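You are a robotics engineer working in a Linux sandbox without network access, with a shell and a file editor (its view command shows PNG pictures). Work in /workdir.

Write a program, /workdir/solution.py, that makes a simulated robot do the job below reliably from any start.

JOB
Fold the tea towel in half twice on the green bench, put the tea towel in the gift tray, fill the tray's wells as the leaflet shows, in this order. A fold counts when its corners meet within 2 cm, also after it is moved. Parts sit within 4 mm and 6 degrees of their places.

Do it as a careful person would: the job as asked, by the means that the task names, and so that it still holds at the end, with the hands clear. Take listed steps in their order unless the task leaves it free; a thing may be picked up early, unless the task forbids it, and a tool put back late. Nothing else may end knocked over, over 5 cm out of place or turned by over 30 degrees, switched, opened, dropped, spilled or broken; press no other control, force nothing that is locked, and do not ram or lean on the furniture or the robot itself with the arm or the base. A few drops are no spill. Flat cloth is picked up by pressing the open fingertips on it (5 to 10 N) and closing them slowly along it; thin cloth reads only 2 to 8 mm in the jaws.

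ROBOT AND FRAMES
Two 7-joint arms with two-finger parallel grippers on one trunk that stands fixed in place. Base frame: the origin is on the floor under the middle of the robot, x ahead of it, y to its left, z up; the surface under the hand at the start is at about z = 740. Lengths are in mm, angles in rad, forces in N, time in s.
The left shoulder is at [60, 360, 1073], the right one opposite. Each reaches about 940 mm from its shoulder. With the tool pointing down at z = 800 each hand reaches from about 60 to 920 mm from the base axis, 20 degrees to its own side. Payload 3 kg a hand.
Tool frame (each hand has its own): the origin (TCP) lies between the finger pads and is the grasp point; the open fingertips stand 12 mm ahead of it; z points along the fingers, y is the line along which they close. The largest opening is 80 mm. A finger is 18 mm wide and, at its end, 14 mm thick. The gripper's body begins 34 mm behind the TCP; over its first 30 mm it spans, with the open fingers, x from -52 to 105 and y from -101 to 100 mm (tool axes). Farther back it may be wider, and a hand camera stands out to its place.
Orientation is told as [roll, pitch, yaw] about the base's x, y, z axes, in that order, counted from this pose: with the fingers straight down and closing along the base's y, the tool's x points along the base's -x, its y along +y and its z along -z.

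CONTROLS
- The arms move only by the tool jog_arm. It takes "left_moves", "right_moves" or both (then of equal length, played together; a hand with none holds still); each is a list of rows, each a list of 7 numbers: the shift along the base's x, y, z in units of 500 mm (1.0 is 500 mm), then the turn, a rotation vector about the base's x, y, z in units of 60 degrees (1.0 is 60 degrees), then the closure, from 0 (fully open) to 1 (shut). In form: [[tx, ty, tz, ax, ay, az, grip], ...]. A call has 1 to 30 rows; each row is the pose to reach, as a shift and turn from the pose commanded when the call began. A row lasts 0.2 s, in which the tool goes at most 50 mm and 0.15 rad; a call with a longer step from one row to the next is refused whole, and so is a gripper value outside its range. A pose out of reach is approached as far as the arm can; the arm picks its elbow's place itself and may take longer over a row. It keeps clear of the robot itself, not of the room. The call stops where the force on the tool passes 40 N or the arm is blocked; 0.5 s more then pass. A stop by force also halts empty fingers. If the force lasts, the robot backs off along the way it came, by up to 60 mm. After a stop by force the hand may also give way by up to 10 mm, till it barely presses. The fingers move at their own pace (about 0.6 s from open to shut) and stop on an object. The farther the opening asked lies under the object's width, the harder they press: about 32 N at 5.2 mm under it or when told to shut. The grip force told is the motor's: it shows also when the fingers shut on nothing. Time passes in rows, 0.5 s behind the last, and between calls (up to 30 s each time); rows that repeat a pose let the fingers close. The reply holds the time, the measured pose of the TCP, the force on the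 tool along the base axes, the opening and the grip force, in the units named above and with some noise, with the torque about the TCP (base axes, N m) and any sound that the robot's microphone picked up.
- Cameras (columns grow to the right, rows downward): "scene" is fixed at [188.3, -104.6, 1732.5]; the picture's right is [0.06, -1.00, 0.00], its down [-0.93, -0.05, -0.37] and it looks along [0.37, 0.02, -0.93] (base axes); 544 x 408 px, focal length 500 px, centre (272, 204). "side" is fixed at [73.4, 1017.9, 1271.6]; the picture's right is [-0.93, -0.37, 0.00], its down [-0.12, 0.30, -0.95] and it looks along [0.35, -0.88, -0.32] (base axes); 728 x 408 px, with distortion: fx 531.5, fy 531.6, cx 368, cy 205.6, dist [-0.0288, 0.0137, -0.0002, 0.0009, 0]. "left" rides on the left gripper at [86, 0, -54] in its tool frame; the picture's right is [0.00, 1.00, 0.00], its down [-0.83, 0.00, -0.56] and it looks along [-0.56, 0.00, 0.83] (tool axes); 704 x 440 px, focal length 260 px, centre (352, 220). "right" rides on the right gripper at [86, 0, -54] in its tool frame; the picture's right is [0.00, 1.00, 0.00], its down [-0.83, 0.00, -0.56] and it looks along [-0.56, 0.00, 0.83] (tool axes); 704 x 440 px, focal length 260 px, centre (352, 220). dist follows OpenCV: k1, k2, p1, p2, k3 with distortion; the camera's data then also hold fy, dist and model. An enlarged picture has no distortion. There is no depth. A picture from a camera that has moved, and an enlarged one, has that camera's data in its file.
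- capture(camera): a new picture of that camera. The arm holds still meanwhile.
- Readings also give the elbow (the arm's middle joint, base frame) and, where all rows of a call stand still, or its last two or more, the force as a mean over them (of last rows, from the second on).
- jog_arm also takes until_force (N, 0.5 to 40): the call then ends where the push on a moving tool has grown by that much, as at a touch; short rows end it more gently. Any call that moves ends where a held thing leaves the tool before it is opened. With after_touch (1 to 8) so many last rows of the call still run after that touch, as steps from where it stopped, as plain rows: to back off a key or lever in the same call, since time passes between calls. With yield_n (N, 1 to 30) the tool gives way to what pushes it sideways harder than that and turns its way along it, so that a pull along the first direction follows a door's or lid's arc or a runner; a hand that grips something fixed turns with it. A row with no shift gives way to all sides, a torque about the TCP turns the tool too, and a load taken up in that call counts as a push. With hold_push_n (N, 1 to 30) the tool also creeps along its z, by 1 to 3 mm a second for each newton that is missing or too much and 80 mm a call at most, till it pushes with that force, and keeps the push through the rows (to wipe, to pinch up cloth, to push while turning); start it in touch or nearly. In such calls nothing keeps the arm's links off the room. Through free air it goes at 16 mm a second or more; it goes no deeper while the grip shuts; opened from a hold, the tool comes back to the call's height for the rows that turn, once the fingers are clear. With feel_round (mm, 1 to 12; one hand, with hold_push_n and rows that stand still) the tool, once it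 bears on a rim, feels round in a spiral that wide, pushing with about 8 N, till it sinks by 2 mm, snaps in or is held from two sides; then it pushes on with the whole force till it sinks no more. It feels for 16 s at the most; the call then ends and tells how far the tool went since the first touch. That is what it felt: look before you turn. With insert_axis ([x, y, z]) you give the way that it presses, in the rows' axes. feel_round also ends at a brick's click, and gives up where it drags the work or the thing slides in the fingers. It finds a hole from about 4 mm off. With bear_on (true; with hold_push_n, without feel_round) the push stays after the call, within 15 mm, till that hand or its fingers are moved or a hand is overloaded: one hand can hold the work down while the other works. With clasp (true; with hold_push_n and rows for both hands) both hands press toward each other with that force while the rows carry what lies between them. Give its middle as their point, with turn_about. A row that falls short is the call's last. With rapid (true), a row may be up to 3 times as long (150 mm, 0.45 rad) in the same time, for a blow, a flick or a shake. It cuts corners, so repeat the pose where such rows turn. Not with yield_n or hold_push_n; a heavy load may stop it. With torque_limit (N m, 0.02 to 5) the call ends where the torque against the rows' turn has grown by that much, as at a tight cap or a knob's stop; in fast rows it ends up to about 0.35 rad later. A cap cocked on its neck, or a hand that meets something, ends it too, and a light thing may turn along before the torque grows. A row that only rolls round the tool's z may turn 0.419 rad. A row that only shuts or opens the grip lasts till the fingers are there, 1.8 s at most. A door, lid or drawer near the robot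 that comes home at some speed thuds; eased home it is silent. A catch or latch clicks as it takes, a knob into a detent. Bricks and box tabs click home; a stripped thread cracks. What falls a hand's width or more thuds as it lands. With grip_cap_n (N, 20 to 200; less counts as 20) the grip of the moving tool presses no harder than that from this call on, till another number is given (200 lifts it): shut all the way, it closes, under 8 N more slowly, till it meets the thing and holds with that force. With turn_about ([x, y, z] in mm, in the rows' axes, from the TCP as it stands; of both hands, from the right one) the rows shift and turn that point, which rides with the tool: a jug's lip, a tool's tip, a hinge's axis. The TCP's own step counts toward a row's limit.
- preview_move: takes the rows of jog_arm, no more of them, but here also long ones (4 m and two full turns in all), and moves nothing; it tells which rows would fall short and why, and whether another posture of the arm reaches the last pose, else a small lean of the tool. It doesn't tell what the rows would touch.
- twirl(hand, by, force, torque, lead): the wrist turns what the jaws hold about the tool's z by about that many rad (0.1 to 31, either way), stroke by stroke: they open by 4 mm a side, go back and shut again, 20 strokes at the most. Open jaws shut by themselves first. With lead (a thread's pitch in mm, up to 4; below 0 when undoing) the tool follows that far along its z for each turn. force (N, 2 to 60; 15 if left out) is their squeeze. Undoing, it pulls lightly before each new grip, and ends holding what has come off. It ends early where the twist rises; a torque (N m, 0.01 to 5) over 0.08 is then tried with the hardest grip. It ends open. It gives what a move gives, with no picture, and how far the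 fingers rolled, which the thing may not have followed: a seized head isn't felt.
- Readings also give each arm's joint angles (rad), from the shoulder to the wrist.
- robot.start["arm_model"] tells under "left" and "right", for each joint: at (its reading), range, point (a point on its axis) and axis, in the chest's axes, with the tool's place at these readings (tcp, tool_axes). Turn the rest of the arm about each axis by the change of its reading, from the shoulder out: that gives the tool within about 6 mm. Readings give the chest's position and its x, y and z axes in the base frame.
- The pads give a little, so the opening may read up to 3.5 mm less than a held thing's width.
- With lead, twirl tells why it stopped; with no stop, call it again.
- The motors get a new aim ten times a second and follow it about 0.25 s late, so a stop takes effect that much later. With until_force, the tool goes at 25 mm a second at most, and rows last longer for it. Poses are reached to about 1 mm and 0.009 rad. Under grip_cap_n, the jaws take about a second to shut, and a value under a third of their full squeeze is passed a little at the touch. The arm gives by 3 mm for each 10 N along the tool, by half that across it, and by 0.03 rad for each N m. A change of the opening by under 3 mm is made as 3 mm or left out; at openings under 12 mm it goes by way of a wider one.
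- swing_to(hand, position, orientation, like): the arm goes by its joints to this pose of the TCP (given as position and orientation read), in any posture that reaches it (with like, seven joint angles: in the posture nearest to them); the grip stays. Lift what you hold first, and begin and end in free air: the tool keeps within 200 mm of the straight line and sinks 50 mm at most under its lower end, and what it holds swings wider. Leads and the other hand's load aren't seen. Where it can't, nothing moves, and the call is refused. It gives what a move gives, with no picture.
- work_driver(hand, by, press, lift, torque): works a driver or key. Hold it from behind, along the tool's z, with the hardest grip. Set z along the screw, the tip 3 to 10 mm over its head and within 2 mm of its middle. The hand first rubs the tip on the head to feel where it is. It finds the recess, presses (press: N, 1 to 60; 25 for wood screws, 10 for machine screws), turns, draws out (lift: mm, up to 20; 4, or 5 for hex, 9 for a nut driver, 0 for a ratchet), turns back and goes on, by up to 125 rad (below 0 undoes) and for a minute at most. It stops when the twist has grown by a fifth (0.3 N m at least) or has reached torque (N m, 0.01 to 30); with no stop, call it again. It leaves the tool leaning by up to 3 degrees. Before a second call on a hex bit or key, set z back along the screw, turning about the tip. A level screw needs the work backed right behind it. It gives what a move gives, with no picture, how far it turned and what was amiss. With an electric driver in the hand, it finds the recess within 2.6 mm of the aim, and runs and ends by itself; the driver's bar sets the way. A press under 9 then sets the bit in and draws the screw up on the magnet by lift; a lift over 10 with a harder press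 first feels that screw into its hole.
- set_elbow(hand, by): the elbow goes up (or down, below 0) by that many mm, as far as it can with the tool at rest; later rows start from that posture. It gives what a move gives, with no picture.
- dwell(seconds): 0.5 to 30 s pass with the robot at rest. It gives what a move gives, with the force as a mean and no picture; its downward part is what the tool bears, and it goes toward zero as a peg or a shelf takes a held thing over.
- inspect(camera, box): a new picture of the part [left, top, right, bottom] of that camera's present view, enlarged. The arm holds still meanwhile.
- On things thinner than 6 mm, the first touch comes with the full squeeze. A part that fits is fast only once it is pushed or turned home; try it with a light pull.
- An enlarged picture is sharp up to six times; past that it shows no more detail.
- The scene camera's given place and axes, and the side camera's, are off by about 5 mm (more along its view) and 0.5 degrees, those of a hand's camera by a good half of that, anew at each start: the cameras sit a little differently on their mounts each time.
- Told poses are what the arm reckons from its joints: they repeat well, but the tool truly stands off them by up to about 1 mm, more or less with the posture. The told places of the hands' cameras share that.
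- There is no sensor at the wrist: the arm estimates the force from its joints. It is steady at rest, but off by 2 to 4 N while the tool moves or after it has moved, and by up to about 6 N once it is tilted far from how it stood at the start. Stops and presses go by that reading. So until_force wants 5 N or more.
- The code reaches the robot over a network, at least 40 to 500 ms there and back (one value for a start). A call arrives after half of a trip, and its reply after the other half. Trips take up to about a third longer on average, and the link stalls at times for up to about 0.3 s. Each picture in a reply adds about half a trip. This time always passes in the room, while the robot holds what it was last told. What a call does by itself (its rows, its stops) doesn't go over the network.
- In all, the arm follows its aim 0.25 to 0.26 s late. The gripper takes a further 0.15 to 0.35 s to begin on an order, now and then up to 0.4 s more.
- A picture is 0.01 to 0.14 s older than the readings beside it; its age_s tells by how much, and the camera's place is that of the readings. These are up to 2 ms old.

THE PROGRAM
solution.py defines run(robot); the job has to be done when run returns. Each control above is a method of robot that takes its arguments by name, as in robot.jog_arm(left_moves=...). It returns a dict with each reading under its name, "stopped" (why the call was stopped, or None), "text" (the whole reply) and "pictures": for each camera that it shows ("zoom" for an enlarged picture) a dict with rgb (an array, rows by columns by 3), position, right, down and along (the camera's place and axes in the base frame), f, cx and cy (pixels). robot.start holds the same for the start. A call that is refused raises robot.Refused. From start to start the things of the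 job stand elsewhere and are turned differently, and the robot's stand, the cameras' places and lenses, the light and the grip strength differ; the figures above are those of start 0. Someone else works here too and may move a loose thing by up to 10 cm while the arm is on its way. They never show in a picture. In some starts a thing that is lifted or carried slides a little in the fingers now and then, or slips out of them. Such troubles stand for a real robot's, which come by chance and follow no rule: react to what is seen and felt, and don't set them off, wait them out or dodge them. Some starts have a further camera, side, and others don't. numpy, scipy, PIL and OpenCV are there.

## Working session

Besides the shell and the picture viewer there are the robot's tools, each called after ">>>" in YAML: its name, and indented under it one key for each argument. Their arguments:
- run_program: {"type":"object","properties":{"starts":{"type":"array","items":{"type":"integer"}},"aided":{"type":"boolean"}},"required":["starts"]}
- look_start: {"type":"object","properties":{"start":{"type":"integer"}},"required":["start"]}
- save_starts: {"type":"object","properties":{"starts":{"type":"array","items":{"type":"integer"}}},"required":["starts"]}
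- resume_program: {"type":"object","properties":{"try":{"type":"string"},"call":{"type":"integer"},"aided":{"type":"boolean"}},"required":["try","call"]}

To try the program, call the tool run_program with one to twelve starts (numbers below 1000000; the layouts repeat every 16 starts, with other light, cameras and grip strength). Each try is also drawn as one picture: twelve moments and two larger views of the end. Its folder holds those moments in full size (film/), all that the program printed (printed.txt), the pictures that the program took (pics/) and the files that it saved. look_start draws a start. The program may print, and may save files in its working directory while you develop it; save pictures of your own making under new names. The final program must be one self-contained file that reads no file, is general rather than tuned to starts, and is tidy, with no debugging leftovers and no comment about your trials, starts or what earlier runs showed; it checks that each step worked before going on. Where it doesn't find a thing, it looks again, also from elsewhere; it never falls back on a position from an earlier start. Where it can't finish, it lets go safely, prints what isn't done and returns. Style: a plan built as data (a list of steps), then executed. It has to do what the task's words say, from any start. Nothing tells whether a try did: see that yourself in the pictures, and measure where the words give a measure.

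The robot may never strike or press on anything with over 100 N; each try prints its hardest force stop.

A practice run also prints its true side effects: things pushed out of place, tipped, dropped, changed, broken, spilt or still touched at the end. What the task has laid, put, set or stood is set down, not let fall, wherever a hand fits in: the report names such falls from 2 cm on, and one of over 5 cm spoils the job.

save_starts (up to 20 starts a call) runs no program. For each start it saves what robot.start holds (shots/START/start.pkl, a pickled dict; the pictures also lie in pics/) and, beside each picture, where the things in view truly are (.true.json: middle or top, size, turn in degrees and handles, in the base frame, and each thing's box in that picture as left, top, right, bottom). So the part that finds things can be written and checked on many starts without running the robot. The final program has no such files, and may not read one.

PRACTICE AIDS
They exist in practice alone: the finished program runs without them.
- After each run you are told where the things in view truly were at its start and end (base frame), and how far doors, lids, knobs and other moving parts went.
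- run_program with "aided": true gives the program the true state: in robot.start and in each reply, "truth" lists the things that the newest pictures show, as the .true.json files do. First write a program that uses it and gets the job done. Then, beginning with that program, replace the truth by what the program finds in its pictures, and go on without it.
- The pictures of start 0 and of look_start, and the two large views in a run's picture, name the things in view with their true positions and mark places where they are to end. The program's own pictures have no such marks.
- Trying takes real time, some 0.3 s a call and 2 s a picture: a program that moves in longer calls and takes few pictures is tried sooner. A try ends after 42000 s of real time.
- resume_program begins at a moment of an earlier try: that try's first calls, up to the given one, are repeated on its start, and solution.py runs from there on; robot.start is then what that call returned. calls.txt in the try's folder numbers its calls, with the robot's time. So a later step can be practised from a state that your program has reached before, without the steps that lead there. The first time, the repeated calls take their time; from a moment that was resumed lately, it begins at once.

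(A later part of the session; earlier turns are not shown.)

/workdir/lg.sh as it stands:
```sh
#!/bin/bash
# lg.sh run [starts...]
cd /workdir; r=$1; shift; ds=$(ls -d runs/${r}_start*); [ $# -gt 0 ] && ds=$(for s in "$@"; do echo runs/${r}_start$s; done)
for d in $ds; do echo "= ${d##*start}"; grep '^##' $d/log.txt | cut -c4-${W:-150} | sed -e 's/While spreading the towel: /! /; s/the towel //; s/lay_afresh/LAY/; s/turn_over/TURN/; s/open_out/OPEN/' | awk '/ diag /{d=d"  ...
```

```bash
cd /workdir; sed -n 261,511p src/f_job.py
```

```text
        self.let_go(*HANDS)

    # -- carrying it by a line across it

    def follow(self, *stations, **how):
        self.arms.go(**{hand: [station[hand] for station in stations] for hand in HANDS}, **how)

    def come_down(self, pair, opening):
        """From apart to where the hands all but touch the cloth."""
        wide = pair._replace(angle=np.clip(pair.angle, 0.9, math.pi - 0.9), span=max(pair.span, 220))
        self.cell.travel(opening=opening, **wide.poses(200))
        self.follow(pair.poses(100), pair.poses(20), pair.poses(8), rest=1)

    def part(self, pair):
        """The hands open, rise and go apart."""
        self.arms.opening.update(left=80.0, right=80.0)
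        ends = pair._replace(angle=np.clip(pair.angle, 0.9, math.pi - 0.9), span=max(pair.span, 330), lean=0).poses(250)
        self.arms.move(**ends)
        for hand in HANDS:
            if norm(self.arms.aim[hand][:3] - ends[hand][:3]) > 40:
                self.arms.swing(hand, ends[hand])

    def over_the_edge(self, pair, y, length):
        """Lets the cloth hang down in front of the bench, whose edge smooths it as it is drawn in."""
        edge = pair.at(self.cell.near, y)
        turning = pair.at(max(pair.middle[0], 500), (pair.middle[1] + 2 * y) / 3, pair.angle / 2 + math.pi / 4)
        self.follow(pair.poses(100), turning.poses(length + 30), edge.poses(length + 30, -33, -0.3),
                    step=35, rest=3, within=25)
        self.check_hold(*HANDS)
        self.follow(edge.poses(length - 40, -33, -0.4), edge.poses(55, 10, -0.4), edge.poses(40, 50, -0.4), within=25)

    def draw_in(self, *way):
        """Drags the cloth along the way and lets go low over the bench."""
        def station(pair, high, ahead=0.0):
            return pair.poses(high, ahead, -0.4 * math.sin(pair.angle))

        end = way[-1]
        self.follow(*(station(pair, 35) for pair in way[:-1]), station(end, 35, -40), station(end, 17), step=25)
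        self.check_hold(*HANDS)
        self.arms.set_jaws(40, *HANDS)
        self.follow(*(station(end, high, 35 * math.sin(end.angle)) for high in (26, 90)), step=30, within=40)
        self.part(end)


class Spreader:
    """Opens the heap out between the hands, then lays it afresh and turns it over until it is flat."""

    FLAP = 80.0         # of the hem that is left lying on top when the towel is turned over

    def __init__(self, towel):
        self.towel, self.cell, self.arms = towel, towel.cell, towel.arms
        self.choices = np.random.default_rng(0)

    def spread(self, passes=45, done=()):
        towel, done, troubles = self.towel, list(done), 0
        for _ in range(passes):
            outline = towel.find()
            if outline.lies_flat() and norm(outline.middle - towel.middle) < 90:
                return outline
            move = self.next_move(outline, done, troubles)
            try:
                move(outline, troubles)
                done, troubles = [] if move in (self.shake_out, self.open_out) else [*done, move], 0
            except Trouble as trouble:
                print(f'While spreading the towel: {trouble}.')
                troubles += 1
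                towel.put_down()
                self.cell.rest(*HANDS)
        raise Trouble('the towel does not come to lie flat')

    def next_move(self, outline, done, troubles):
        """Chooses by how the towel lies and by the moves done since it was opened out."""
        _, axis, length, width = outline.box()
        if outline.middle[1] < self.towel.tray_side + 60 or outline.lies_folded() or troubles % 5 == 4:
            return self.shake_out
        if (troubles > 2 or len(done) > 16 or outline.area < 0.58 * LONG * SHORT or abs(axis[0]) > 0.45
                or not (436 if len(done) > 3 else 395) < length < 495 or width < 195):
            return self.open_out
        if done[-1:] == [self.lay_afresh]:
            return self.smooth
        if done[-1:] == [self.turn_over] and max(map(outline.bluntness, outline.corners()[:2])) > 0.1:
            return self.open_dog_ears
        if done[-1:] != [self.smooth] and self.hem_is_in_front(outline):
            return self.lay_afresh
        return self.open_out if done[-2:] == [self.turn_over] * 2 else self.turn_over

    def shake_out(self, outline, troubles):
        """Lifts the towel by its top layer alone, so that it falls open, and brings it to the free place."""
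        corner = outline.corner(unit(vec(-1, 1)))
        spot = outline.thickest() if troubles else corner + 65 * unit(outline.middle - corner)
        spot = spot + min(troubles, 2) * self.choices.uniform(-12, 12, 2)
        self.cell.rest('left')
        self.towel.pinch({'right': Pinch(spot, across(unit(spot - SHOULDER['right'])), 38.0, vec(0, 1))}, 12)
        self.arms.rise(150, 'right')
        self.towel.put_down()

    # -- from a heap to a sheet

    def open_out(self, outline, troubles):
        towel = self.towel
        tips = self.sharp_tips(outline)
        tip = tips[self.choices.integers(len(tips)) if troubles else 0]
        for _ in range(3):
            self.cell.rest('right')
            taut = self.draw_diagonal(tip)
            towel.let_go('left')
            outline = towel.overview(towel.middle)
            tip = self.upper_corner(outline)
            if taut > 470 and self.turn_open(outline, tip):
                break
            towel.let_go(*HANDS)
        towel.let_go(*HANDS)

    def sharp_tips(self, outline):
        """The outline's tips that the left hand gets to, the most corner-like one first."""
        tips = {tuple(tip.round(-1)): (tip, inwards)
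                for tip, inwards in (outline.tip(heading(angle)) for angle in np.arange(12) * math.pi / 6)}
        return sorted(tips.values(), key=lambda tip: 70 * outline.fill(tip[0]) - norm(tip[0] - outline.middle)
                      + 3 * max(0, norm(tip[0] - SHOULDER['left']) - REACH)
                      + 3 * max(0, 270 - norm(tip[0] - SHOULDER['left']))
                      + 9 * max(0, self.cell.near + 10 - tip[0][0]))

    def take_tips(self, tips, rise=0.0):
        """Gathers each tip from both sides, after a close look at it."""
        looks = {hand: nearest_turn(angle_of(inwards), easy_yaw(hand, tip), math.pi)
                 for hand, (tip, inwards) in tips.items()}
        outlines = self.towel.close_look({hand: tip + 15 * inwards for hand, (tip, inwards) in tips.items()}, looks)
        pinches = {}
        for hand, (tip, inwards) in tips.items():
            tip, inwards = outlines[hand].tip(-inwards, tip, 45)
            spot, half = outlines[hand].cross_section(tip + 40 * inwards, across(inwards))
            if half >= 28:
                pinches[hand] = Pinch(spot, across(inwards), np.clip(2 * half - 22, 42, 80), inwards)
            else:
                pinches[hand] = Pinch(spot - 10 * inwards, across(inwards), 79.0, inwards, False)
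        return self.towel.pinch(pinches, rise)

    def draw_diagonal(self, tip):
        """Hung from one tip, the towel ends in the opposite corner; it is stretched between the two."""
        towel = self.towel
        yaws = self.take_tips({'left': tip}, 6)
        end = pose((towel.middle[0], towel.right_y + 490), 0, yaws['left'])
        towel.lay('left', end, vec(0, 1), 490, 40)
        self.cell.travel(right=self.cell.viewpoint('right', end[:2] - vec(0, 420), 300, 0.8))
        yaws.update(self.take_tips({'right': towel.outline('right').tip(vec(0, -1))}))
        return towel.stretch_and_lay(yaws, -1, (22, 0), 510)

    def upper_corner(self, outline):
        """Of the corners that the diagonal lay shows, the one whose stripes run on over the middle."""
        corners = [outline.tip(unit(vec(1, 0) + 0.5 * OUTWARDS[hand])) for hand in HANDS]
        upper = outline.weave(vec(self.towel.hems[-1] + 117, (corners[0][0][1] + corners[1][0][1]) / 2))
        unlike = [abs(nearest_turn(outline.weave(tip + 55 * inwards) - upper, 0, math.pi / 2))
                  for tip, inwards in corners]
        return corners[int(np.argmin([max(u, 0.14) - 1e-4 * c[0][0] for u, c in zip(unlike, corners)]))]

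    def turn_open(self, outline, corner):
        """Turns the upper corner over like a page and lays the towel from its long edge, if it has one."""
        towel = self.towel
        if corner[0][1] > towel.right_y + 240:
            tips, yaws = {'left': corner}, {'right': self.arms.aim['right'][3]}
            far_end = self.arms.aim['right'][:2] - vec(0, 35)
        else:
            tips, yaws = {'right': corner, 'left': outline.tip(vec(0, 1))}, {}
            far_end = tips['left'][0]
            towel.let_go('right')
        if norm(far_end - corner[0]) < 395:
            return False
        yaws.update(self.take_tips(tips))
        towel.stretch_and_lay(yaws, 1, (-10, 40), 420)
        towel.unpleat({hand: 24 * OUTWARDS[hand] + (16, 0) for hand in HANDS})
        return True

    # -- from a sheet to a flat one

    def near_corners(self, outline):
        return {hand: outline.tip(unit(vec(-1, 0) + 0.8 * OUTWARDS[hand])) for hand in HANDS}

    def hem_is_in_front(self, outline):
        corners = self.near_corners(outline)
        hem = corners['left'][0] - corners['right'][0]
        return (395 < norm(hem) < 475 and abs(hem[0]) < 0.45 * hem[1]
                and min(tip[0] for tip, _ in corners.values()) > self.cell.near)

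    def take_hem(self, outline, flap, inset, opening):
        """Pleats both ends of a line that runs this far from the near hem."""
        middle, axis, length, _ = outline.box()
        spots = []
        for out in -axis, axis:
            on_line = outline.edges(middle + out * (length / 2 - 60), across(axis))[1] - flap * across(axis)
            spots.append(outline.edges(on_line, out)[1] - inset * out)
        pair = Pair.through(*spots, 0)
        self.towel.come_down(pair, opening)
        self.towel.take_hold(HANDS)
        return pair

    def lay_afresh(self, outline, troubles):
        """Hangs the towel from its near hem and lays it again, with that hem over the bench's edge."""
        towel, flap = self.towel, 38.0 + 3 * troubles
        pair = self.take_hem(outline, flap, 30, 46.0 + 6 * troubles)
        edge, length = pair.at(self.cell.near, towel.middle[1]), SHORT - flap - 18
        towel.follow(pair.poses(length + 30), edge.poses(length + 30, length + 150), step=35, rest=3, within=25)
        towel.check_hold(*HANDS)
        towel.follow(edge.poses(length + 10, length + 145), edge.poses(length - 28, length + 37), edge.poses(65, 120),
                     edge.poses(55, 10, -0.3), edge.poses(35, -22, -0.3), within=20)
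        towel.check_hold(*HANDS)
        self.arms.set_jaws(60, *HANDS)
        towel.follow(edge.poses(120, 30), within=40)
        self.draw_back(towel.overview(towel.middle))

    def draw_back(self, outline):
        """Slides the far corners back, so that the near hem comes in over the edge."""
        starts, strokes = {}, {}
        for hand, corner, out in zip(HANDS, outline.corners()[2:], outline.bisectors()[2:]):
            way = vec(np.clip(self.towel.hems[1] - corner[0], 80, 145), 0) + 3 * OUTWARDS[hand]
            end = airborne(hand, corner - 25 * out + way, TOUCH)
            starts[hand] = shifted(end, *-way, 7 + 12 * norm(end[4:]))
            strokes[hand] = [(way * part, 0) for part in np.linspace(0.1, 1, 10)]
        self.cell.travel(opening=0, **starts)
        self.towel.press(strokes, 6.0)
        self.arms.rise(50, *HANDS)

    def iron(self, outline, left, right):
        """Ploughs these two corners open, presses them down and draws the towel taut between them."""
        arms, outs, glides = self.arms, {'left': outline.bisectors()[left], 'right': outline.bisectors()[right]}, {}
        corners = {hand: outline.corner(out) for hand, out in outs.items()}
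        for hand, close in self.towel.close_look(corners, dict.fromkeys(HANDS, 0.0)).items():
            corner = close.corner(outs[hand], corners[hand])
            run_up, beyond = (60, 12) if close.bluntness(corner) > 0.1 else (20, -8)
            end = airborne(hand, corner + beyond * outs[hand], TOUCH)
            glides[hand] = [shifted(end, *-back * outs[hand], high + 12 * norm(end[4:]))
                            for back, high in ((run_up, 11), (14, 9), (0, 3.5))]
        self.cell.travel(opening=0, **{hand: glide[0] for hand, glide in glides.items()})
        arms.move(step=8, **glides)
        self.towel.press({hand: [(out * slide, 0) for slide in (3, 6, 9, 12)] for hand, out in outs.items()}, 6.0)
        arms.rise(50, *HANDS)

    def open_dog_ears(self, outline, _):
        self.iron(outline, 1, 0)

    def smooth(self, outline, _):
        """Irons along both diagonals, or only in front while a far corner is tucked under."""
        tucked = max(map(outline.bluntness, outline.corners()[2:])) > 0.15
        for left, right in [(1, 0)] if tucked else [(2, 0), (1, 3)]:
            self.iron(outline, left, right)

    def turn_over(self, outline, troubles):
        """Turns what is tucked under to the top, where it falls open as the towel is laid."""
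        towel, body = self.towel, SHORT - self.FLAP
        pair = self.take_hem(outline, self.FLAP, self.choices.uniform(18, 26), 54.0 + 6 * troubles)
        towel.over_the_edge(pair, towel.middle[1], body - 20)
        towel.draw_in(pair.at(towel.hems[-1] + body - 10, towel.middle[1]))
```

```bash
cd /workdir; cat src/g_fold.py src/h_pack.py src/i_plan.py
```

```text
class Folder:
    """Lifted by both ends of its middle line, the towel hangs in halves; so it is laid down again."""

    def __init__(self, towel):
        self.towel, self.cell, self.arms = towel, towel.cell, towel.arms
        self.place = vec(self.cell.near, max(towel.tray_side, -150))

    def middle_line(self, outline, insets, lean):
        """The hands over both ends of the line that halves the towel's length, the right one in front."""
        middle, axis, _, width = outline.box()
        front, back = (np.mean(outline.edges(middle + out * (width / 2 - 50), axis), axis=0)
                       for out in (across(axis), -across(axis)))
        line = unit(back - front)
        front, back = outline.edges(front, line)
        return Pair.through(front + insets[0] * line, back - insets[1] * line, lean)

    def fold_once(self, outline):
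        towel, pair = self.towel, self.middle_line(outline, (24, 24), 0)
        towel.come_down(pair, 40)
        towel.take_hold(HANDS)
        towel.over_the_edge(pair, self.place[1] + 195, LONG / 2 - 13)
        towel.draw_in(pair.at(*self.place + (310, 195)))
        return towel.overview(self.place + (200, 195))

    def fold_again(self, outline):
        """A pleat in the first fold raises both layers in a ridge, which the other hand then takes."""
        towel, pair = self.towel, self.middle_line(outline, (43, 20), 0.25)
        towel.come_down(pair, 80)
        self.arms.move(opening=40, right=pair.poses(25)['right'])
        towel.take_hold(['left'], FOUR_SHEETS, 35)
        self.arms.move(right=pair.poses(8)['right'])
        towel.take_hold(['right'])
        towel.over_the_edge(pair, self.place[1] + 230, SHORT / 2 - 20)
        bend = ((110, 260), 1.5), ((180, 270), 1.1), ((218, 245), 0.6), ((225, 195), 0.15), ((207, 125), 0.0)
        towel.draw_in(*(pair.at(*self.place + shift, angle) for shift, angle in bend))
        return towel.packet(self.place + (195, 180), BENCH)

    def fold_line(self, outline, depth, insets):
        """The hands over both ends of the fold that faces the tray, the left one in front."""
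        middle, axis, _, _ = outline.box()
        axis = axis * math.copysign(1, axis[0])
        spots = [outline.edges(middle + 80 * out, across(axis))[0] + depth * across(axis) for out in (axis, -axis)]
        return Pair.through(*(outline.edges(spot, out)[1] - inset * out
                              for spot, out, inset in zip(spots, (axis, -axis), insets)), 0.25)

    def put_in_tray(self, outline, tray):
        """One hand lifts the closed corner; a finger of the other runs along under the fold and stands it up."""
        towel, pair = self.towel, self.fold_line(outline, 25, (20, 25))
        towel.come_down(pair, 60)
        self.arms.move(opening=80, left=pair.poses(70)['left'])
        towel.take_hold(['right'], FOUR_SHEETS, 85)
        plough = (65, 70, -11), (65, 16, -11), (60, 16, 20), (13, 16, 27)
        self.arms.go(step=12, rest=1, left=[pair.closer(by).poses(high, ahead, 0.25)['left'] for by, high, ahead in plough])
        towel.clasp('left', pair.closer(13).poses(9, -9)['left'])
        pair = pair.closer(4)
        end = pair.at(*tray.compartment + 4 * tray.along, angle_of(tray.along) + math.pi)
        towel.follow(pair.poses(65, -15), end.poses(70, 100, 0.2), end.poses(60, 20, 0.2), end.poses(30, -35, 0.2),
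                     step=20, within=20)
        towel.check_hold(*HANDS)
        self.arms.set_jaws(40, *HANDS)
        towel.follow(end.poses(50, -55, 0.2), end.poses(110, -45), step=30, within=40)
        towel.part(end)
        return towel.packet(tray.compartment, TRAY_FLOOR)


def grid(xs, ys, zs):
    return np.array(np.meshgrid(xs, ys, zs)).reshape(3, -1).T


class Errand(namedtuple('Errand', 'part pick way place')):
    """A part with the poses for taking, carrying and setting it down."""

    def is_low(self):
        """Whether the part, should it slip, meets the bench before it leaves the fingers."""
        return self.way[:, 2].max() < self.pick[2] + 18


class Packer:
    """Moves the parts with the right hand, low over the bench and clear of their neighbours."""

    HAND = 'right'
    BITE = 10.0         # how far under a part's top the TCP holds it
    PLAY = 22.0         # how much wider than the top the jaws come down
    # Points on the gripper's body, its plug, its camera and the wrist, in tool axes.
    BODY = np.vstack([grid([-19, 19], np.linspace(-101, 101, 13), [-34, -70, -105]),
                      grid([-35, -53], [-17, 17], [-45, -82]), grid([55, 75, 95, 110], [-15, 15], [-48, -80]),
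                      [[*55 * heading(angle), -108] for angle in np.arange(12) * math.pi / 6]])

    def __init__(self, cell):
        self.cell, self.arms = cell, cell.arms
        self.errand, self.stood = None, {kind: [] for kind in LEAFLET}

    # -- looking

    def survey(self):
        """Looks down from one place after another until the tray and all parts are found."""
        cell = self.cell
        low, high = vec(cell.near + 4, cell.right_edge + 8), vec(cell.near + 700, cell.left_edge - 8)
        self.arms.opening[self.HAND] = 80.0
        cell.travel(left=cell.rest_pose('left'))
        pictures, relief = [], None
        for ahead, aside in [(130, 170), (130, 390), (340, 610), (340, 390), (340, 170), (130, 610),
                             (130, 800), (300, 800), (240, 500), (240, 280), (240, 60), (420, 280)]:
            xy = vec(cell.near + ahead, cell.right_edge + aside)
            view = airborne(self.HAND, xy, 1100, min(math.pi, easy_yaw(self.HAND, xy) + 2.35))
            view[4] = max(view[4], 0.4)
            if within_reach(self.HAND, view):
                cell.travel(right=view)
                pictures.append(cell.picture(self.HAND))
            if len(pictures) >= 5:
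                tray = Tray(pictures, low, high)
                relief = Relief(pictures, low, high, tray, find_parts(pictures, low, high, tray, self.stood))
                if len(relief.parts) == len(LEAFLET):
                    break
        self.arms.untwist(self.HAND, most=0.25)
        return relief

    def calibrate(self, tray):
        """Looks at the wells from four sides to learn how the camera sits on its mount."""
        cell = self.cell
        sightings = [[] for _ in tray.wells]
        for turn, height in (2.2, 380), (0.9, 260), (-0.9, 380), (-2.2, 260):
            yaw = easy_yaw(self.HAND, tray.strip) + turn
            cell.travel(right=cell.viewpoint(self.HAND, tray.strip, height, yaw, 0.4))
            picture = cell.picture(self.HAND)
            for mark, well, radius in zip(sightings, tray.wells, WELL_RADII):
                seen = find_circle(picture, well, WELL_RIM, radius, within=15)
                if seen is not None:
                    mark.append((picture, picture.pixels([*seen, WELL_RIM])))
        if sum(map(len, sightings)) < 11:
            raise Trouble('the wells do not show from all sides')
        cell.mount[self.HAND] = find_mount([mark for mark in sightings if mark], WELL_RIM)

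    def pinpoint(self, near, z, radius, yaw, floor, colour=None):
        """The middle of a circle, seen from close above it."""
        self.cell.travel(right=airborne(self.HAND, near, max(z + 90, floor), yaw))
        middle = find_circle(self.cell.picture(self.HAND), near, z, radius, colour)
        if middle is None:
            raise Trouble('something is no longer where it was seen')
        return middle

    # -- room for the hand

    def holding(self, kind, xy, foot, yaw, tilt):
        """The pose that holds a part standing on this level; it leans about the jaws' own line."""
        return pose(xy, foot + kind.height - self.BITE, yaw, tilt * heading(yaw))

    def lowest(self, relief, heights, kind, xy, yaw, tilt, play):
        """How low the TCP can go, at these places and yaws, before the hand meets something."""
        inner = kind.radius + play / 2
        fingers = np.vstack([grid([-9, 9], [inner, inner + 14], [12]), grid([-9, 9], [inner + 26], [-20])])
        points = np.vstack([self.BODY, fingers, fingers * [1, -1, 1]]) @ tool_axes(pose((0, 0), 0, 0, (tilt, 0))).T
        turned = np.exp(1j * yaw)[..., None] * (points[:, 0] + 1j * points[:, 1])
        below = relief.view.at(heights, xy[..., None, :] + np.stack([turned.real, turned.imag], axis=-1))
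        return (below - points[:, 2]).max(axis=-1)

    def best_hold(self, relief, heights, kind, xy, foot, tilt, wish):
        """The pose with the most room around it, turned as little as may be from a wished yaw."""
        options, yaws = [], easy_yaw(self.HAND, xy) + np.linspace(-2.4, 2.4, 49)
        for yaw, lowest in zip(yaws, self.lowest(relief, heights, kind, xy, yaws, tilt, self.PLAY)):
            p = self.holding(kind, xy, foot, yaw, tilt)
            if within_reach(self.HAND, p) and within_reach(self.HAND, shifted(p, dz=50)):
                options.append((min(p[2] - lowest, 16) - 0.6 * abs(yaw - wish), p))
        return max(options, key=lambda option: option[0], default=(-math.inf, None))

    def plan(self, relief, part, xy, foot):
        """The errand that brings a part to a place on this level, or None where there is no room."""
        heights, options = relief.without(part), []
        for tilt in 0, 0.2, -0.2, 0.3, 0.4, -0.4, 0.5, 0.6, -0.6, -0.75:
            room, place = self.best_hold(relief, heights, part.kind, xy, foot, tilt, 0.0)
            if place is not None:
                room_there, pick = self.best_hold(relief, heights, part.kind, part.xy, part.foot, tilt, place[3])
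                options.append((min(room, room_there), min(room, room_there) - 3 * abs(tilt), pick, place))
        room, _, pick, place = max(options, key=lambda option: option[1], default=(0, 0, None, None))
        return Errand(part, pick, self.low_way(relief, part, pick, place), place) if room > 3 else None

    def plan_aside(self, relief, part):
        """An errand to the free strip to the right of the tray, a low one if there is any."""
        cell, errands = self.cell, []
        room = ndimage.distance_transform_edt(relief.without(part) < BENCH + 5) * relief.view.step
        spots = grid(cell.near + np.arange(60, 480, 30), cell.right_edge + vec(75, 150), [0])[:, :2]
        spots = [xy for xy in spots if 330 < norm(xy - SHOULDER[self.HAND]) < 750 and relief.view.at(room, xy) > 50]
        for xy in spots[:5]:
            errands += filter(None, [self.plan(relief, part, xy, BENCH)])
            if errands and errands[-1].is_low():
                break
        return min(errands, key=lambda errand: errand.way[:, 2].max(), default=None)

    def low_way(self, relief, part, pick, place):
        """From above one pose to above the other: round things where there is room, else just over them."""
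        view, heights, kind, tilt = relief.view, relief.without(part), part.kind, pick[4:] @ heading(pick[3])
        ground = view.highest(relief.without(part, 200), kind.girth + 8)

        def yaw_and_foot(xy):
            gone, left = (np.linalg.norm(xy - p[:2], axis=-1) for p in (pick, place))
            yaw = np.interp(gone / (gone + left + 0.01), [0.15, 0.6], [pick[3], place[3]])
            return yaw, np.maximum(np.maximum(view.at(ground, xy) + 13 * (view.at(ground, xy) > BENCH), BENCH + 7),
                                   self.lowest(relief, heights, kind, xy, yaw, tilt, 0) + 6 + self.BITE - kind.height)

        lifts = cv2.resize(yaw_and_foot(view.xy[::2, ::2])[1], heights.shape[::-1]) - BENCH
        out = np.linalg.norm(view.xy - SHOULDER[self.HAND] - 170 * pick[4:], axis=-1)
        barred = np.pad(((out < 280) | (out > REACH + 25))[10:-10, 10:-10], 10, constant_values=True)
        track = view.easiest_track(view.highest(lifts, 6) + 0.1 * view.highest(lifts, 18) - 5 + 150 * barred,
                                   pick[:2], place[:2])
        way = np.array([self.holding(kind, xy, foot, yaw, tilt) for xy, yaw, foot in zip(track, *yaw_and_foot(track))])
        way[:, 2] = ndimage.maximum_filter1d(way[:, 2], 3)
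        rises = np.diff(way[:, 2], prepend=pick[2], append=place[2])
        kept = (np.arange(len(way)) % 5 == 0) | (np.abs(rises[:-1]) > 3) | (np.abs(rises[1:]) > 3)
        return np.repeat(way, kept * (1 + (rises[:-1] > 15)), axis=0)

    # -- the hand on the parts

    def check_hold(self, kind):
        if abs(self.arms.width(self.HAND) - 2 * kind.radius) > 6:
            raise Trouble(f'the {kind.name} is not between the fingers')

    def bring(self, relief, errand):
        """Takes a part and brings it to just above its place."""
        arms, kind, (part, pick, _, place) = self.arms, errand.part.kind, errand
        floor = max(p.foot + p.kind.height for p in relief.parts if norm(p.xy - part.xy) < 170) + 25
        arms.opening[self.HAND] = 2 * kind.radius + self.PLAY
        pick[:2] = self.pinpoint(part.xy, part.foot + kind.height, kind.radius, pick[3], floor, kind.colour)
        self.errand = errand._replace(way=self.low_way(relief, part, pick, place))
        arms.go(right=[at_height(pick, arms.aim[self.HAND][2]), shifted(pick, dz=self.BITE + 22)])
        if arms.move(step=5, options={'until_force': 10}, right=pick):
            raise Trouble(f'the hand met something at the {kind.name}')
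        arms.set_jaws(0, self.HAND)
        self.check_hold(kind)
        arms.go(right=self.errand.way, rest=1)
        self.check_hold(kind)

    def lower(self, place):
        """Goes down until the part bears on something; tells how far above its place that is."""
        for force in 6, 10:
            self.arms.move(step=4, options={'until_force': force}, right=shifted(place, dz=-5))
            short = self.arms.measured(self.HAND)[2] - place[2]
            if short < 3:
                break
        return short

    def release(self):
        arms = self.arms
        arms.set_jaws(2 * self.errand.part.kind.radius + self.PLAY, self.HAND)
        arms.move(step=30, right=shifted(arms.aim[self.HAND], dz=70))
        self.stood[self.errand.part.kind].append(arms.aim[self.HAND][:2])
        self.errand = None

    def put_back(self):
        """Stands a part that is still in the hand where it was taken, and lets go."""
        arms = self.arms
        if self.errand:
            part, pick, way, _ = self.errand
            if arms.holds(self.HAND) and arms.width(self.HAND) > 2 * part.kind.radius - 6:
                here = arms.aim[self.HAND]
                back = way[int(np.argmin([norm(p[:2] - here[:2]) for p in way]))::-1] + vec(0, 0, 12, 0, 0, 0)
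                arms.move(right=[at_height(here, max(here[2], back[0][2])), *back])
                self.lower(pick)
            self.release()

    def set_aside(self, relief, parts, urgent):
        """Stands one of these parts aside: one with a low way, and of such an urgent one."""
        errands = []
        for part in sorted(parts, key=lambda part: (not urgent(part), part.xy[1])):
            errands += filter(None, [self.plan_aside(relief, part)])
            if errands and errands[-1].is_low():
                break
        if not errands:
            raise Trouble('the hand has no room to stand a part aside')
        errand = errands[-1] if errands[-1].is_low() else errands[0]
        self.bring(relief, errand)
        self.lower(errand.place)
        self.release()

    def seat(self, relief, errand, well):
        """Brings a part to its well and feels it in."""
        arms, place = self.arms, errand.place
        place[:2] = self.pinpoint(relief.tray.wells[well], WELL_RIM, WELL_RADII[well], place[3], 940)
        self.bring(relief, errand)
        if self.lower(place) > 3:
            arms.jog({self.HAND: [(arms.aim[self.HAND], 0)] * 3}, hold_push_n=12, feel_round=4, insert_axis=[0, 0, -1])
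        if arms.measured(self.HAND)[2] > place[2] + 14:
            raise Trouble(f'the {errand.part.kind.name} does not go into its well')
        self.release()


class Job:
    """The steps of the plan; each one looks before it acts and checks what it has done."""

    def __init__(self, robot):
        self.cell = Cell(robot)
        self.packer = Packer(self.cell)
        self.towel = self.spreader = self.folder = self.outline = self.relief = None

    def look_round(self):
        self.cell.survey()
        self.packer.calibrate(self.take_stock().tray)

    def take_stock(self):
        self.relief = self.packer.survey()
        return self.relief

    def is_in_the_way(self, part):
        depth, y = part.xy[0] - self.cell.near, part.xy[1]
        return (y > self.towel.right_y - 150 or y > self.towel.tray_side - 60 and depth < 440
                or part.kind is FLASK and depth < 430 and y > self.relief.tray.compartment[1] - 200
                or part.kind is TIN and not self.is_aside(part))

    def is_aside(self, part):
        return part.xy[1] < self.relief.tray.corners()[:, 1].min() - 70

    def clear_bench(self):
        for _ in range(2 * len(LEAFLET)):
            relief = self.take_stock()
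            self.towel = Towel(self.cell, relief.tray)
            if not any(map(self.is_in_the_way, relief.parts)):
                break
            self.packer.set_aside(relief, itertools.filterfalse(self.is_aside, relief.parts), self.is_in_the_way)
        self.spreader, self.folder = Spreader(self.towel), Folder(self.towel)

    def spread(self):
        self.outline = self.spreader.spread()

    def fold_once(self):
        self.outline = self.folder.fold_once(self.outline)
        self.check_size('the first fold', SHORT, LONG / 2)

    def fold_again(self):
        self.outline = self.folder.fold_again(self.outline)
        self.check_size('the second fold', LONG / 2, SHORT / 2)

    def check_size(self, fold, length, width):
        seen = self.outline.box()[2:]
        if not (-10 < seen[0] - length < 35 and -25 < seen[1] - width < 30):
            raise Trouble(f'after {fold} the towel measures {seen[0]:.0f} by {seen[1]:.0f} mm')

    def put_in_tray(self):
        self.outline = self.folder.put_in_tray(self.towel.packet(self.outline.middle, BENCH), self.relief.tray)
        self.check_size('the move to the tray', LONG / 2, SHORT / 2)
        self.relief = None

    def fill_well(self, well):
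        relief, kind = self.relief or self.take_stock(), LEAFLET[well]
        for _ in range(3):
            if relief.is_filled(well):
                return
            parts = [part for part in relief.loose_parts() if part.kind is kind]
            if not parts:
                raise Trouble(f'no {kind.name} stands on the bench')
            errands = [self.packer.plan(relief, part, relief.tray.wells[well], TRAY_FLOOR) for part in parts]
            if any(errands):
                self.packer.seat(relief, min(filter(None, errands), key=lambda errand: sum(errand.way[:, 2] - errand.pick[2])), well)
            else:
                crowd = [part for part in relief.loose_parts() if norm(part.xy - parts[0].xy) < 160]
                self.packer.set_aside(relief, crowd, lambda part: part.kind is not kind)
            relief = self.take_stock()
        if not relief.is_filled(well):
            raise Trouble(f'the {kind.name} does not stand in its well')

    def let_go(self):
        """Puts down whatever is held and takes the hands clear."""
        self.relief = None
        self.packer.put_back()
        if self.towel:
            self.towel.put_down()
        self.cell.rest(*HANDS)


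# What a step is for, what it does, how many steps to go back where it fails, and how often.
Step = namedtuple('Step', 'goal action back tries')

PLAN = [
    Step('find the bench and the tray', Job.look_round, 0, 3),
    Step('stand the parts clear of the folding place', Job.clear_bench, 0, 6),
    Step('spread the towel', Job.spread, 0, 2),
    Step('fold the towel in half', Job.fold_once, 1, 12),
    Step('fold the towel in half again', Job.fold_again, 2, 8),
    Step('find the tray again', Job.take_stock, 0, 3),
    Step('put the towel in the tray', Job.put_in_tray, 4, 5),
    *(Step(f'stand the {kind.name} in well {well + 1}', functools.partial(Job.fill_well, well=well), 0, 6)
      for well, kind in enumerate(LEAFLET)),
    Step('take the hands clear', Job.let_go, 0, 1),
]


def run(robot):
    job, failures, at = Job(robot), Counter(), 0
    while at < len(PLAN):
        step = PLAN[at]
        try:
            step.action(job)
            at += 1
        except (Trouble, robot.Refused) as trouble:
            print(f'Could not {step.goal}: {trouble}.')
            job.let_go()
            failures[at] += 1
            if failures[at] == step.tries:
                print('Not done:', '; '.join(step.goal for step in PLAN[at:]))
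                return
            at -= step.back
    print('The job is done.')
```

```bash
cd /workdir; cat exp/w1.py; W=170 ./lg.sh 120 72 73 74 75 76 77
```

```text
real_run=run
def run(robot):
    robot,S,true=spied(robot,PAR.get('cap',1300))
    hook(Towel,'clasp',after=lambda r,t,h,*a:print(' clasp',[t.arms.width(h) for h in HANDS]))
    def again(r,j):
        if robot.t<PAR.get('again',0): raise Trouble('again')
    act=PLAN[6].action
    PLAN[6]=PLAN[6]._replace(action=lambda j:again(act(j),j))
    try: real_run(robot)
    except Enough: print('enough')
    except Exception: print('CRASH',traceback.format_exc()[-600:])
= 72
#45  lower pocket flask 0.0 up7
#68  lower copper cup -0.2 up7
#89  lower tea tin 0.2 up7
#108 start 286x203 a29 k3.1 N262 F267 R241 L248 z[0,0,0,0] 
#123 ! the right hand stayed 38 mm short: None. g[70]
#130 OPEN 441x220 a48 k2.9 N173 F97 R183 L215 z[0,4,0,2] 
#209 OPEN 473x320 a91 k2.1 N-5 F23 R13 L55 z[0,0,0,5]  g[70] g[80] p[2.7,3.1] d477 g[63] g[57] p[3.1,2.7] d510 g[59] p[2.7,2.9]
#226 LAY 462x333 a104 k2.2 N-3 F-3 R-8 L-5 z[0,0,0,0] FLAT g[46,46]
#239 first 333x232  GAPS 3 5 [0,5,1] [1,2,2]  g[40,40] p[2.4,2.2]
#258 second 265x196 w175,177 l254,232 GAP 182 [[24,-86,1],[106,56,1],[-72,22,1],[-58,8,1]]  g[80] g[40] p[6.2,2.1]
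#258 Could not fold in half again: after the second fold the towel measures 265 by 196 mm.
#262 second 274x198 a30 k2.4 N431 F287 R195 L138 z[0,0,0,0] 
#336 OPEN 472x320 a94 k2.3 N-1 F7 R33 L29 z[14,7,1,11]  g[59] g[59] p[3.6,2.8] d423 g[59] g[63] p[2.8,3.2] d510 g[57] p[2.4,3.2]
#353 LAY 460x333 a104 k2.1 N-2 F3 R-1 L-4 z[10,4,2,8] FLAT g[46,46]
#366 first 335x234  GAPS 9 14 [0,-7,5] [1,-9,11]  g[40,40] p[2.4,2.2]
#385 second 258x237 w227,52 l177,174 GAP 185 [[-56,-19,1],[0,-47,1],[104,76,3],[-48,-10,8]]  g[80] g[40] p[7.4,2.1]
#385 Could not fold in half again: after the second fold the towel measures 258 by 237 mm.
#389 second 255x249 a31 k2.6 N439 F290 R257 L145 z[0,7,0,2] 
#479 OPEN 415x324 a55 k3.1 N-29 F170 R186 L11 z[0,17,12,10]  g[78] p[2.9,3.4] d467 g[80] g[80] p[2.7,5.9] d405 g[57] g[74] p[2.4,3.5] d461
#479 enough
= 73
#43  lower pocket flask -0.2 up7
#65  lower tea tin 0.1 up7
#86  lower copper cup -0.5 up7
#109  lower copper cup -0.5 up7
#127 start 299x189 a29 k3.0 N362 F407 R82 L100 z[0,0,0,0] 
#205 OPEN 531x236 a43 k2.6 N218 F19 R39 L49 z[19,0,2,0]  g[54] g[52] p[4.4,3.0] d411 g[77] p[2.6,11.5] d510 g[64] p[2.2,3.0]
#247 OPEN 453x318 a92 k2.2 N4 F18 R28 L43 z[0,0,0,0]  g[55] p[2.6,3.0] d509 g[63] p[3.0,3.0]
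#265 LAY 459x333 a104 k2.0 N-1 F-4 R-6 L-5 z[0,0,8,4] FLAT g[46,46]
#278 first 330x231  GAPS 5 7 [2,4,2] [1,1,7]  g[40,40] p[2.2,2.2]
#300 second 257x171 w169,166 l254,228 GAP 38 [[-17,-4,3],[-15,0,4],[20,6,4],[13,0,13]]  g[80] g[40] p[3.3,3.0]
#322  clasp [7.0, 3.3] g[60]
#329 tray 262x177 w154,172 l227,234 GAP 41 [[-14,-12,7],[-18,-6,8],[17,15,9],[15,3,17]] [5. 4.]
#329 Could not put in the tray: after the move to the tray the towel measures 262 by 177 mm.
#336 tray 266x195 a31 k2.7 N443 F438 R287 L279 z[6,7,16,8] 
#350 shake_out 277x186 a26 k2.9 N310 F229 R306 L172 z[0,22,49,0]  g[38]
#425 OPEN 449x325 a96 k2.5 N6 F9 R20 L46 z[0,0,2,0]  g[52] g[59] p[4.1,3.3] d444 g[71] g[68] p[3.0,3.0] d510 g[65] p[4.8,3.0]
#443 LAY 457x333 a103 k2.0 N-4 F-0 R-5 L-7 z[0,0,4,3] FLAT g[46,46]
#443 enough
= 74
#46  lower copper cup -0.6 up7
#70  lower tea tin -0.1 up7
#93  lower pocket flask -0.1 up7
#111 start 296x188 a28 k3.2 N304 F209 R232 L222 z[0,0,2,0] 
#175 ! the left hand stayed 353 mm short: None. g[60] g[45] p[7.6,3.5] d308 g[65] g[62] p[2.7,13.0] d510 g[72] p[3.2,13.0]
#185 OPEN 359x137 a24 k3.2 N325 F276 R115 L63 z[5,0,0,0] 
#207 ! has slipped out of the right hand. g[55] g[80] p[2.7,5.4]
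#221 OPEN 368x174 a32 k3.2 N340 F170 R140 L153 z[0,0,0,0] 
#320 OPEN 453x328 a98 k2.1 N4 F5 R24 L18 z[0,0,0,5]  g[80] g[47] p[3.5,3.5] d386 g[80] p[2.4,3.0] d463 g[78] g[50] p[4.1,3.8] d510 g[61] p[3.0,3.8]
#337 LAY 459x332 a104 k2.2 N-3 F-7 R-5 L-4 z[0,0,0,2] FLAT g[46,46]
#350 first 332x238  GAPS 2 5 [-2,4,1] [-1,2,1]  g[40,40] p[2.4,2.4]
#369 second 241x168 w164,162 l237,228 GAP 16 [[7,-4,1],[5,1,2],[-4,3,6],[-7,1,8]]  g[80] g[40] p[6.5,3.5]
#391  clasp [4.9, 8.1] g[60]
#398 tray 245x172 w169,161 l238,228 GAP 16 [[6,-3,5],[5,2,7],[-5,0,11],[-7,1,13]] [8. 4.]
#419  lower pocket flask -2.4 up48
#443  lower tea tin -0.1 up48
#468  lower copper cup -1.1 up48
#494  lower copper cup -0.1 up48
#511 The job is done.
= 75
#43  lower pocket flask -0.3 up7
#65  lower tea tin 0.5 up7
#87  lower copper cup -0.1 up7
#106 start 283x225 a29 k3.3 N296 F250 R230 L222 z[0,1,0,0] 
#197 OPEN 531x250 a51 k3.0 N-45 F266 R17 L127 z[0,0,0,7]  g[68] g[80] p[4.5,4.1] d420 g[61] g[80] p[3.0,4.0] d411 g[66] g[65] p[4.8,2.8] d500
#269 OPEN 458x328 a92 k2.1 N112 F5 R-2 L16 z[0,4,0,9]  g[44] p[3.2,2.9] d481 g[69] p[2.8,11.6] d510 g[67] p[2.8,3.2]
#282 TURN 438x250 a65 k2.1 N57 F73 R151 L236 z[7,13,0,9]  g[54,54] p[3.3,2.8]
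#299 LAY 458x333 a103 k2.1 N2 F-1 R-6 L1 z[7,8,0,7] FLAT g[46,46]
#312 first 331x231  GAPS 10 13 [2,0,10] [4,-8,10]  g[40,40] p[2.5,2.4]
#334 second 269x253 w156,191 l141,244 GAP 182 [[-93,-34,1],[78,28,3],[58,45,9],[-44,-40,10]]  g[80] g[40] p[3.9,5.8]
#334 Could not fold in half again: after the second fold the towel measures 269 by 253 mm.
#338 second 277x255 a34 k3.0 N401 F424 R180 L150 z[9,0,2,8] 
#417 OPEN 466x316 a90 k2.2 N5 F23 R42 L46 z[2,0,0,1]  g[66] g[80] p[4.0,10.3] d379 g[59] g[52] p[2.9,3.0] d510 g[80] p[2.5,3.1]
#434 LAY 458x333 a103 k2.2 N-3 F1 R-6 L-7 z[0,0,0,0]  g[46,46]
#453 smooth 462x330 a102 k2.3 N-3 F-2 R-6 L-6 z[0,0,0,0] 
#466 TURN 459x249 a77 k2.2 N-3 F3 R156 L157 z[10,3,8,2]  g[54,54] p[2.8,2.9]
#483 LAY 457x332 a103 k2.1 N1 F-0 R-1 L-5 z[11,0,4,8] FLAT g[46,46]
#496 first 334x231  GAPS 6 14 [-1,-5,4] [2,-6,13]  g[40,40] p[2.5,2.6]
#523 second 294x244 w166,162 l150,266 GAP 187 [[-98,-23,1],[12,56,10],[86,9,12],[-1,-41,14]]  g[80] g[40] p[3.4,2.3]
#523 Could not fold in half again: after the second fold the towel measures 294 by 244 mm.
#527 second 298x245 a36 k2.8 N351 F362 R220 L185 z[13,0,11,9] 
#527 enough
= 76
#45  lower tea tin -1.0 up7
#68  lower copper cup -0.2 up7
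#91  lower pocket flask -0.6 up7
#113  lower copper cup 0.0 up7
#130 start 283x209 a32 k2.9 N381 F367 R83 L113 z[0,0,4,0] 
#202 OPEN 444x328 a92 k2.3 N5 F8 R39 L37 z[5,0,0,10]  g[80] g[47] p[4.6,2.5] d443 g[80] g[73] p[2.5,2.7] d485 g[64] p[2.5,2.7]
#219 LAY 457x331 a103 k2.1 N-3 F-6 R-5 L-5 z[1,0,0,4] FLAT g[46,46]
#232 first 328x231  GAPS 2 2 [-1,1,2] [1,0,2]  g[40,40] p[2.3,2.3]
#251 second 231x170 w166,163 l229,227 GAP 13 [[-3,-6,1],[1,3,3],[2,3,9],[0,-1,10]]  g[80] g[40] p[4.0,5.5]
#273  clasp [3.6, 7.3] g[60]
#279 tray 241x177 w174,156 l239,221 GAP 16 [[-1,3,17],[-4,-6,25],[3,3,29],[3,1,32]] [13. 22.]
#279 Could not put in the tray: again.
#286 tray 239x178 a27 k2.4 N441 F448 R310 L316 z[24,16,31,28] 
#300 shake_out 356x142 a27 k2.9 N409 F201 R241 L162 z[0,0,18,0]  g[38]
#329 ! does not come between the fingers. g[80]
#337 OPEN 397x143 a26 k2.9 N299 F243 R44 L158 z[9,0,0,0] 
#411 OPEN 450x315 a87 k2.1 N6 F16 R53 L38 z[0,1,4,7]  g[62] g[55] p[6.7,3.1] d323 g[64] g[69] p[3.6,2.9] d510 g[55] p[2.7,2.9]
#429 LAY 457x331 a103 k2.3 N-3 F-6 R-2 L-6 z[1,1,0,5]  g[46,46]
#447 smooth 459x330 a103 k2.2 N-6 F-7 R-3 L-7 z[0,0,0,5] FLAT
#460 first 331x231  GAPS 2 4 [0,1,2] [1,3,2]  g[40,40] p[2.3,2.3]
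#479 second 231x167 w163,162 l229,226 GAP 14 [[-2,-5,1],[-1,1,2],[4,2,10],[-1,1,14]]  g[80] g[40] p[3.6,4.0]
#501  clasp [0.0, 7.3] g[60]
#502 Could not put in the tray: the towel has slipped out of the left hand.
#516 second 238x163 a21 k2.5 N447 F446 R316 L312 z[0,28,1,17] 
#516 enough
= 77
#44  lower tea tin 0.0 up7
#67  lower pocket flask 0.2 up7
#89  lower copper cup 0.1 up7
#111  lower copper cup -0.4 up7
#130 start 274x228 a30 k3.2 N334 F255 R227 L180 z[0,2,1,0] 
#175 OPEN 455x327 a99 k2.3 N-4 F8 R23 L11 z[0,0,0,3]  g[42] g[64] p[2.0,3.0] d510 g[59] p[2.8,2.8]
#194 LAY 459x333 a104 k2.3 N-4 F-2 R-3 L-4 z[0,0,0,0]  g[46,46]
#213 smooth 460x330 a104 k2.2 N-8 F-4 R-5 L-6 z[0,0,0,0] FLAT
#226 first 331x231  GAPS 2 2 [0,-1,2] [0,-1,2]  g[40,40] p[2.5,2.5]
#253 second 247x178 w169,171 l236,232 GAP 25 [[8,-5,1],[-9,10,1],[4,-11,1],[-3,5,6]]  g[80] g[40] p[3.5,7.2]
#275  clasp [6.5, 8.0] g[60]
#281 tray 251x174 w165,171 l232,225 GAP 22 [[-11,0,5],[10,-4,5],[11,2,6],[-11,2,7]] [ 6. 10.]
#281 Could not put in the tray: again.
#288 tray 256x205 a31 k2.7 N448 F444 R299 L298 z[4,6,4,5] 
#306 shake_out 252x157 a22 k2.9 N449 F400 R173 L130 z[4,7,0,0]  g[48]
#355 OPEN 456x300 a84 k2.2 N-0 F8 R46 L112 z[0,0,0,5]  g[69] g[61] p[4.0,3.0] d494 g[67] p[4.8,3.0]
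#373 LAY 459x330 a104 k2.0 N-4 F-6 R-5 L-6 z[0,0,3,0] FLAT g[46,46]
#386 first 330x231  GAPS 4 4 [1,4,1] [0,3,2]  g[40,40] p[2.5,2.5]
#405 second 244x171 w163,169 l240,227 GAP 20 [[-4,4,1],[10,5,1],[4,-11,2],[-10,1,3]]  g[80] g[40] p[3.5,5.2]
#427  clasp [7.5, 4.2] g[60]
#435 tray 240x170 w162,166 l237,222 GAP 15 [[4,-9,6],[4,6,6],[-2,3,7],[-6,1,9]] [-2.  4.]
#457  lower pocket flask -0.2 up48
#482  lower tea tin -0.7 up48
#507  lower copper cup -0.1 up48
#531  lower copper cup 0.1 up48
#548 The job is done.
```

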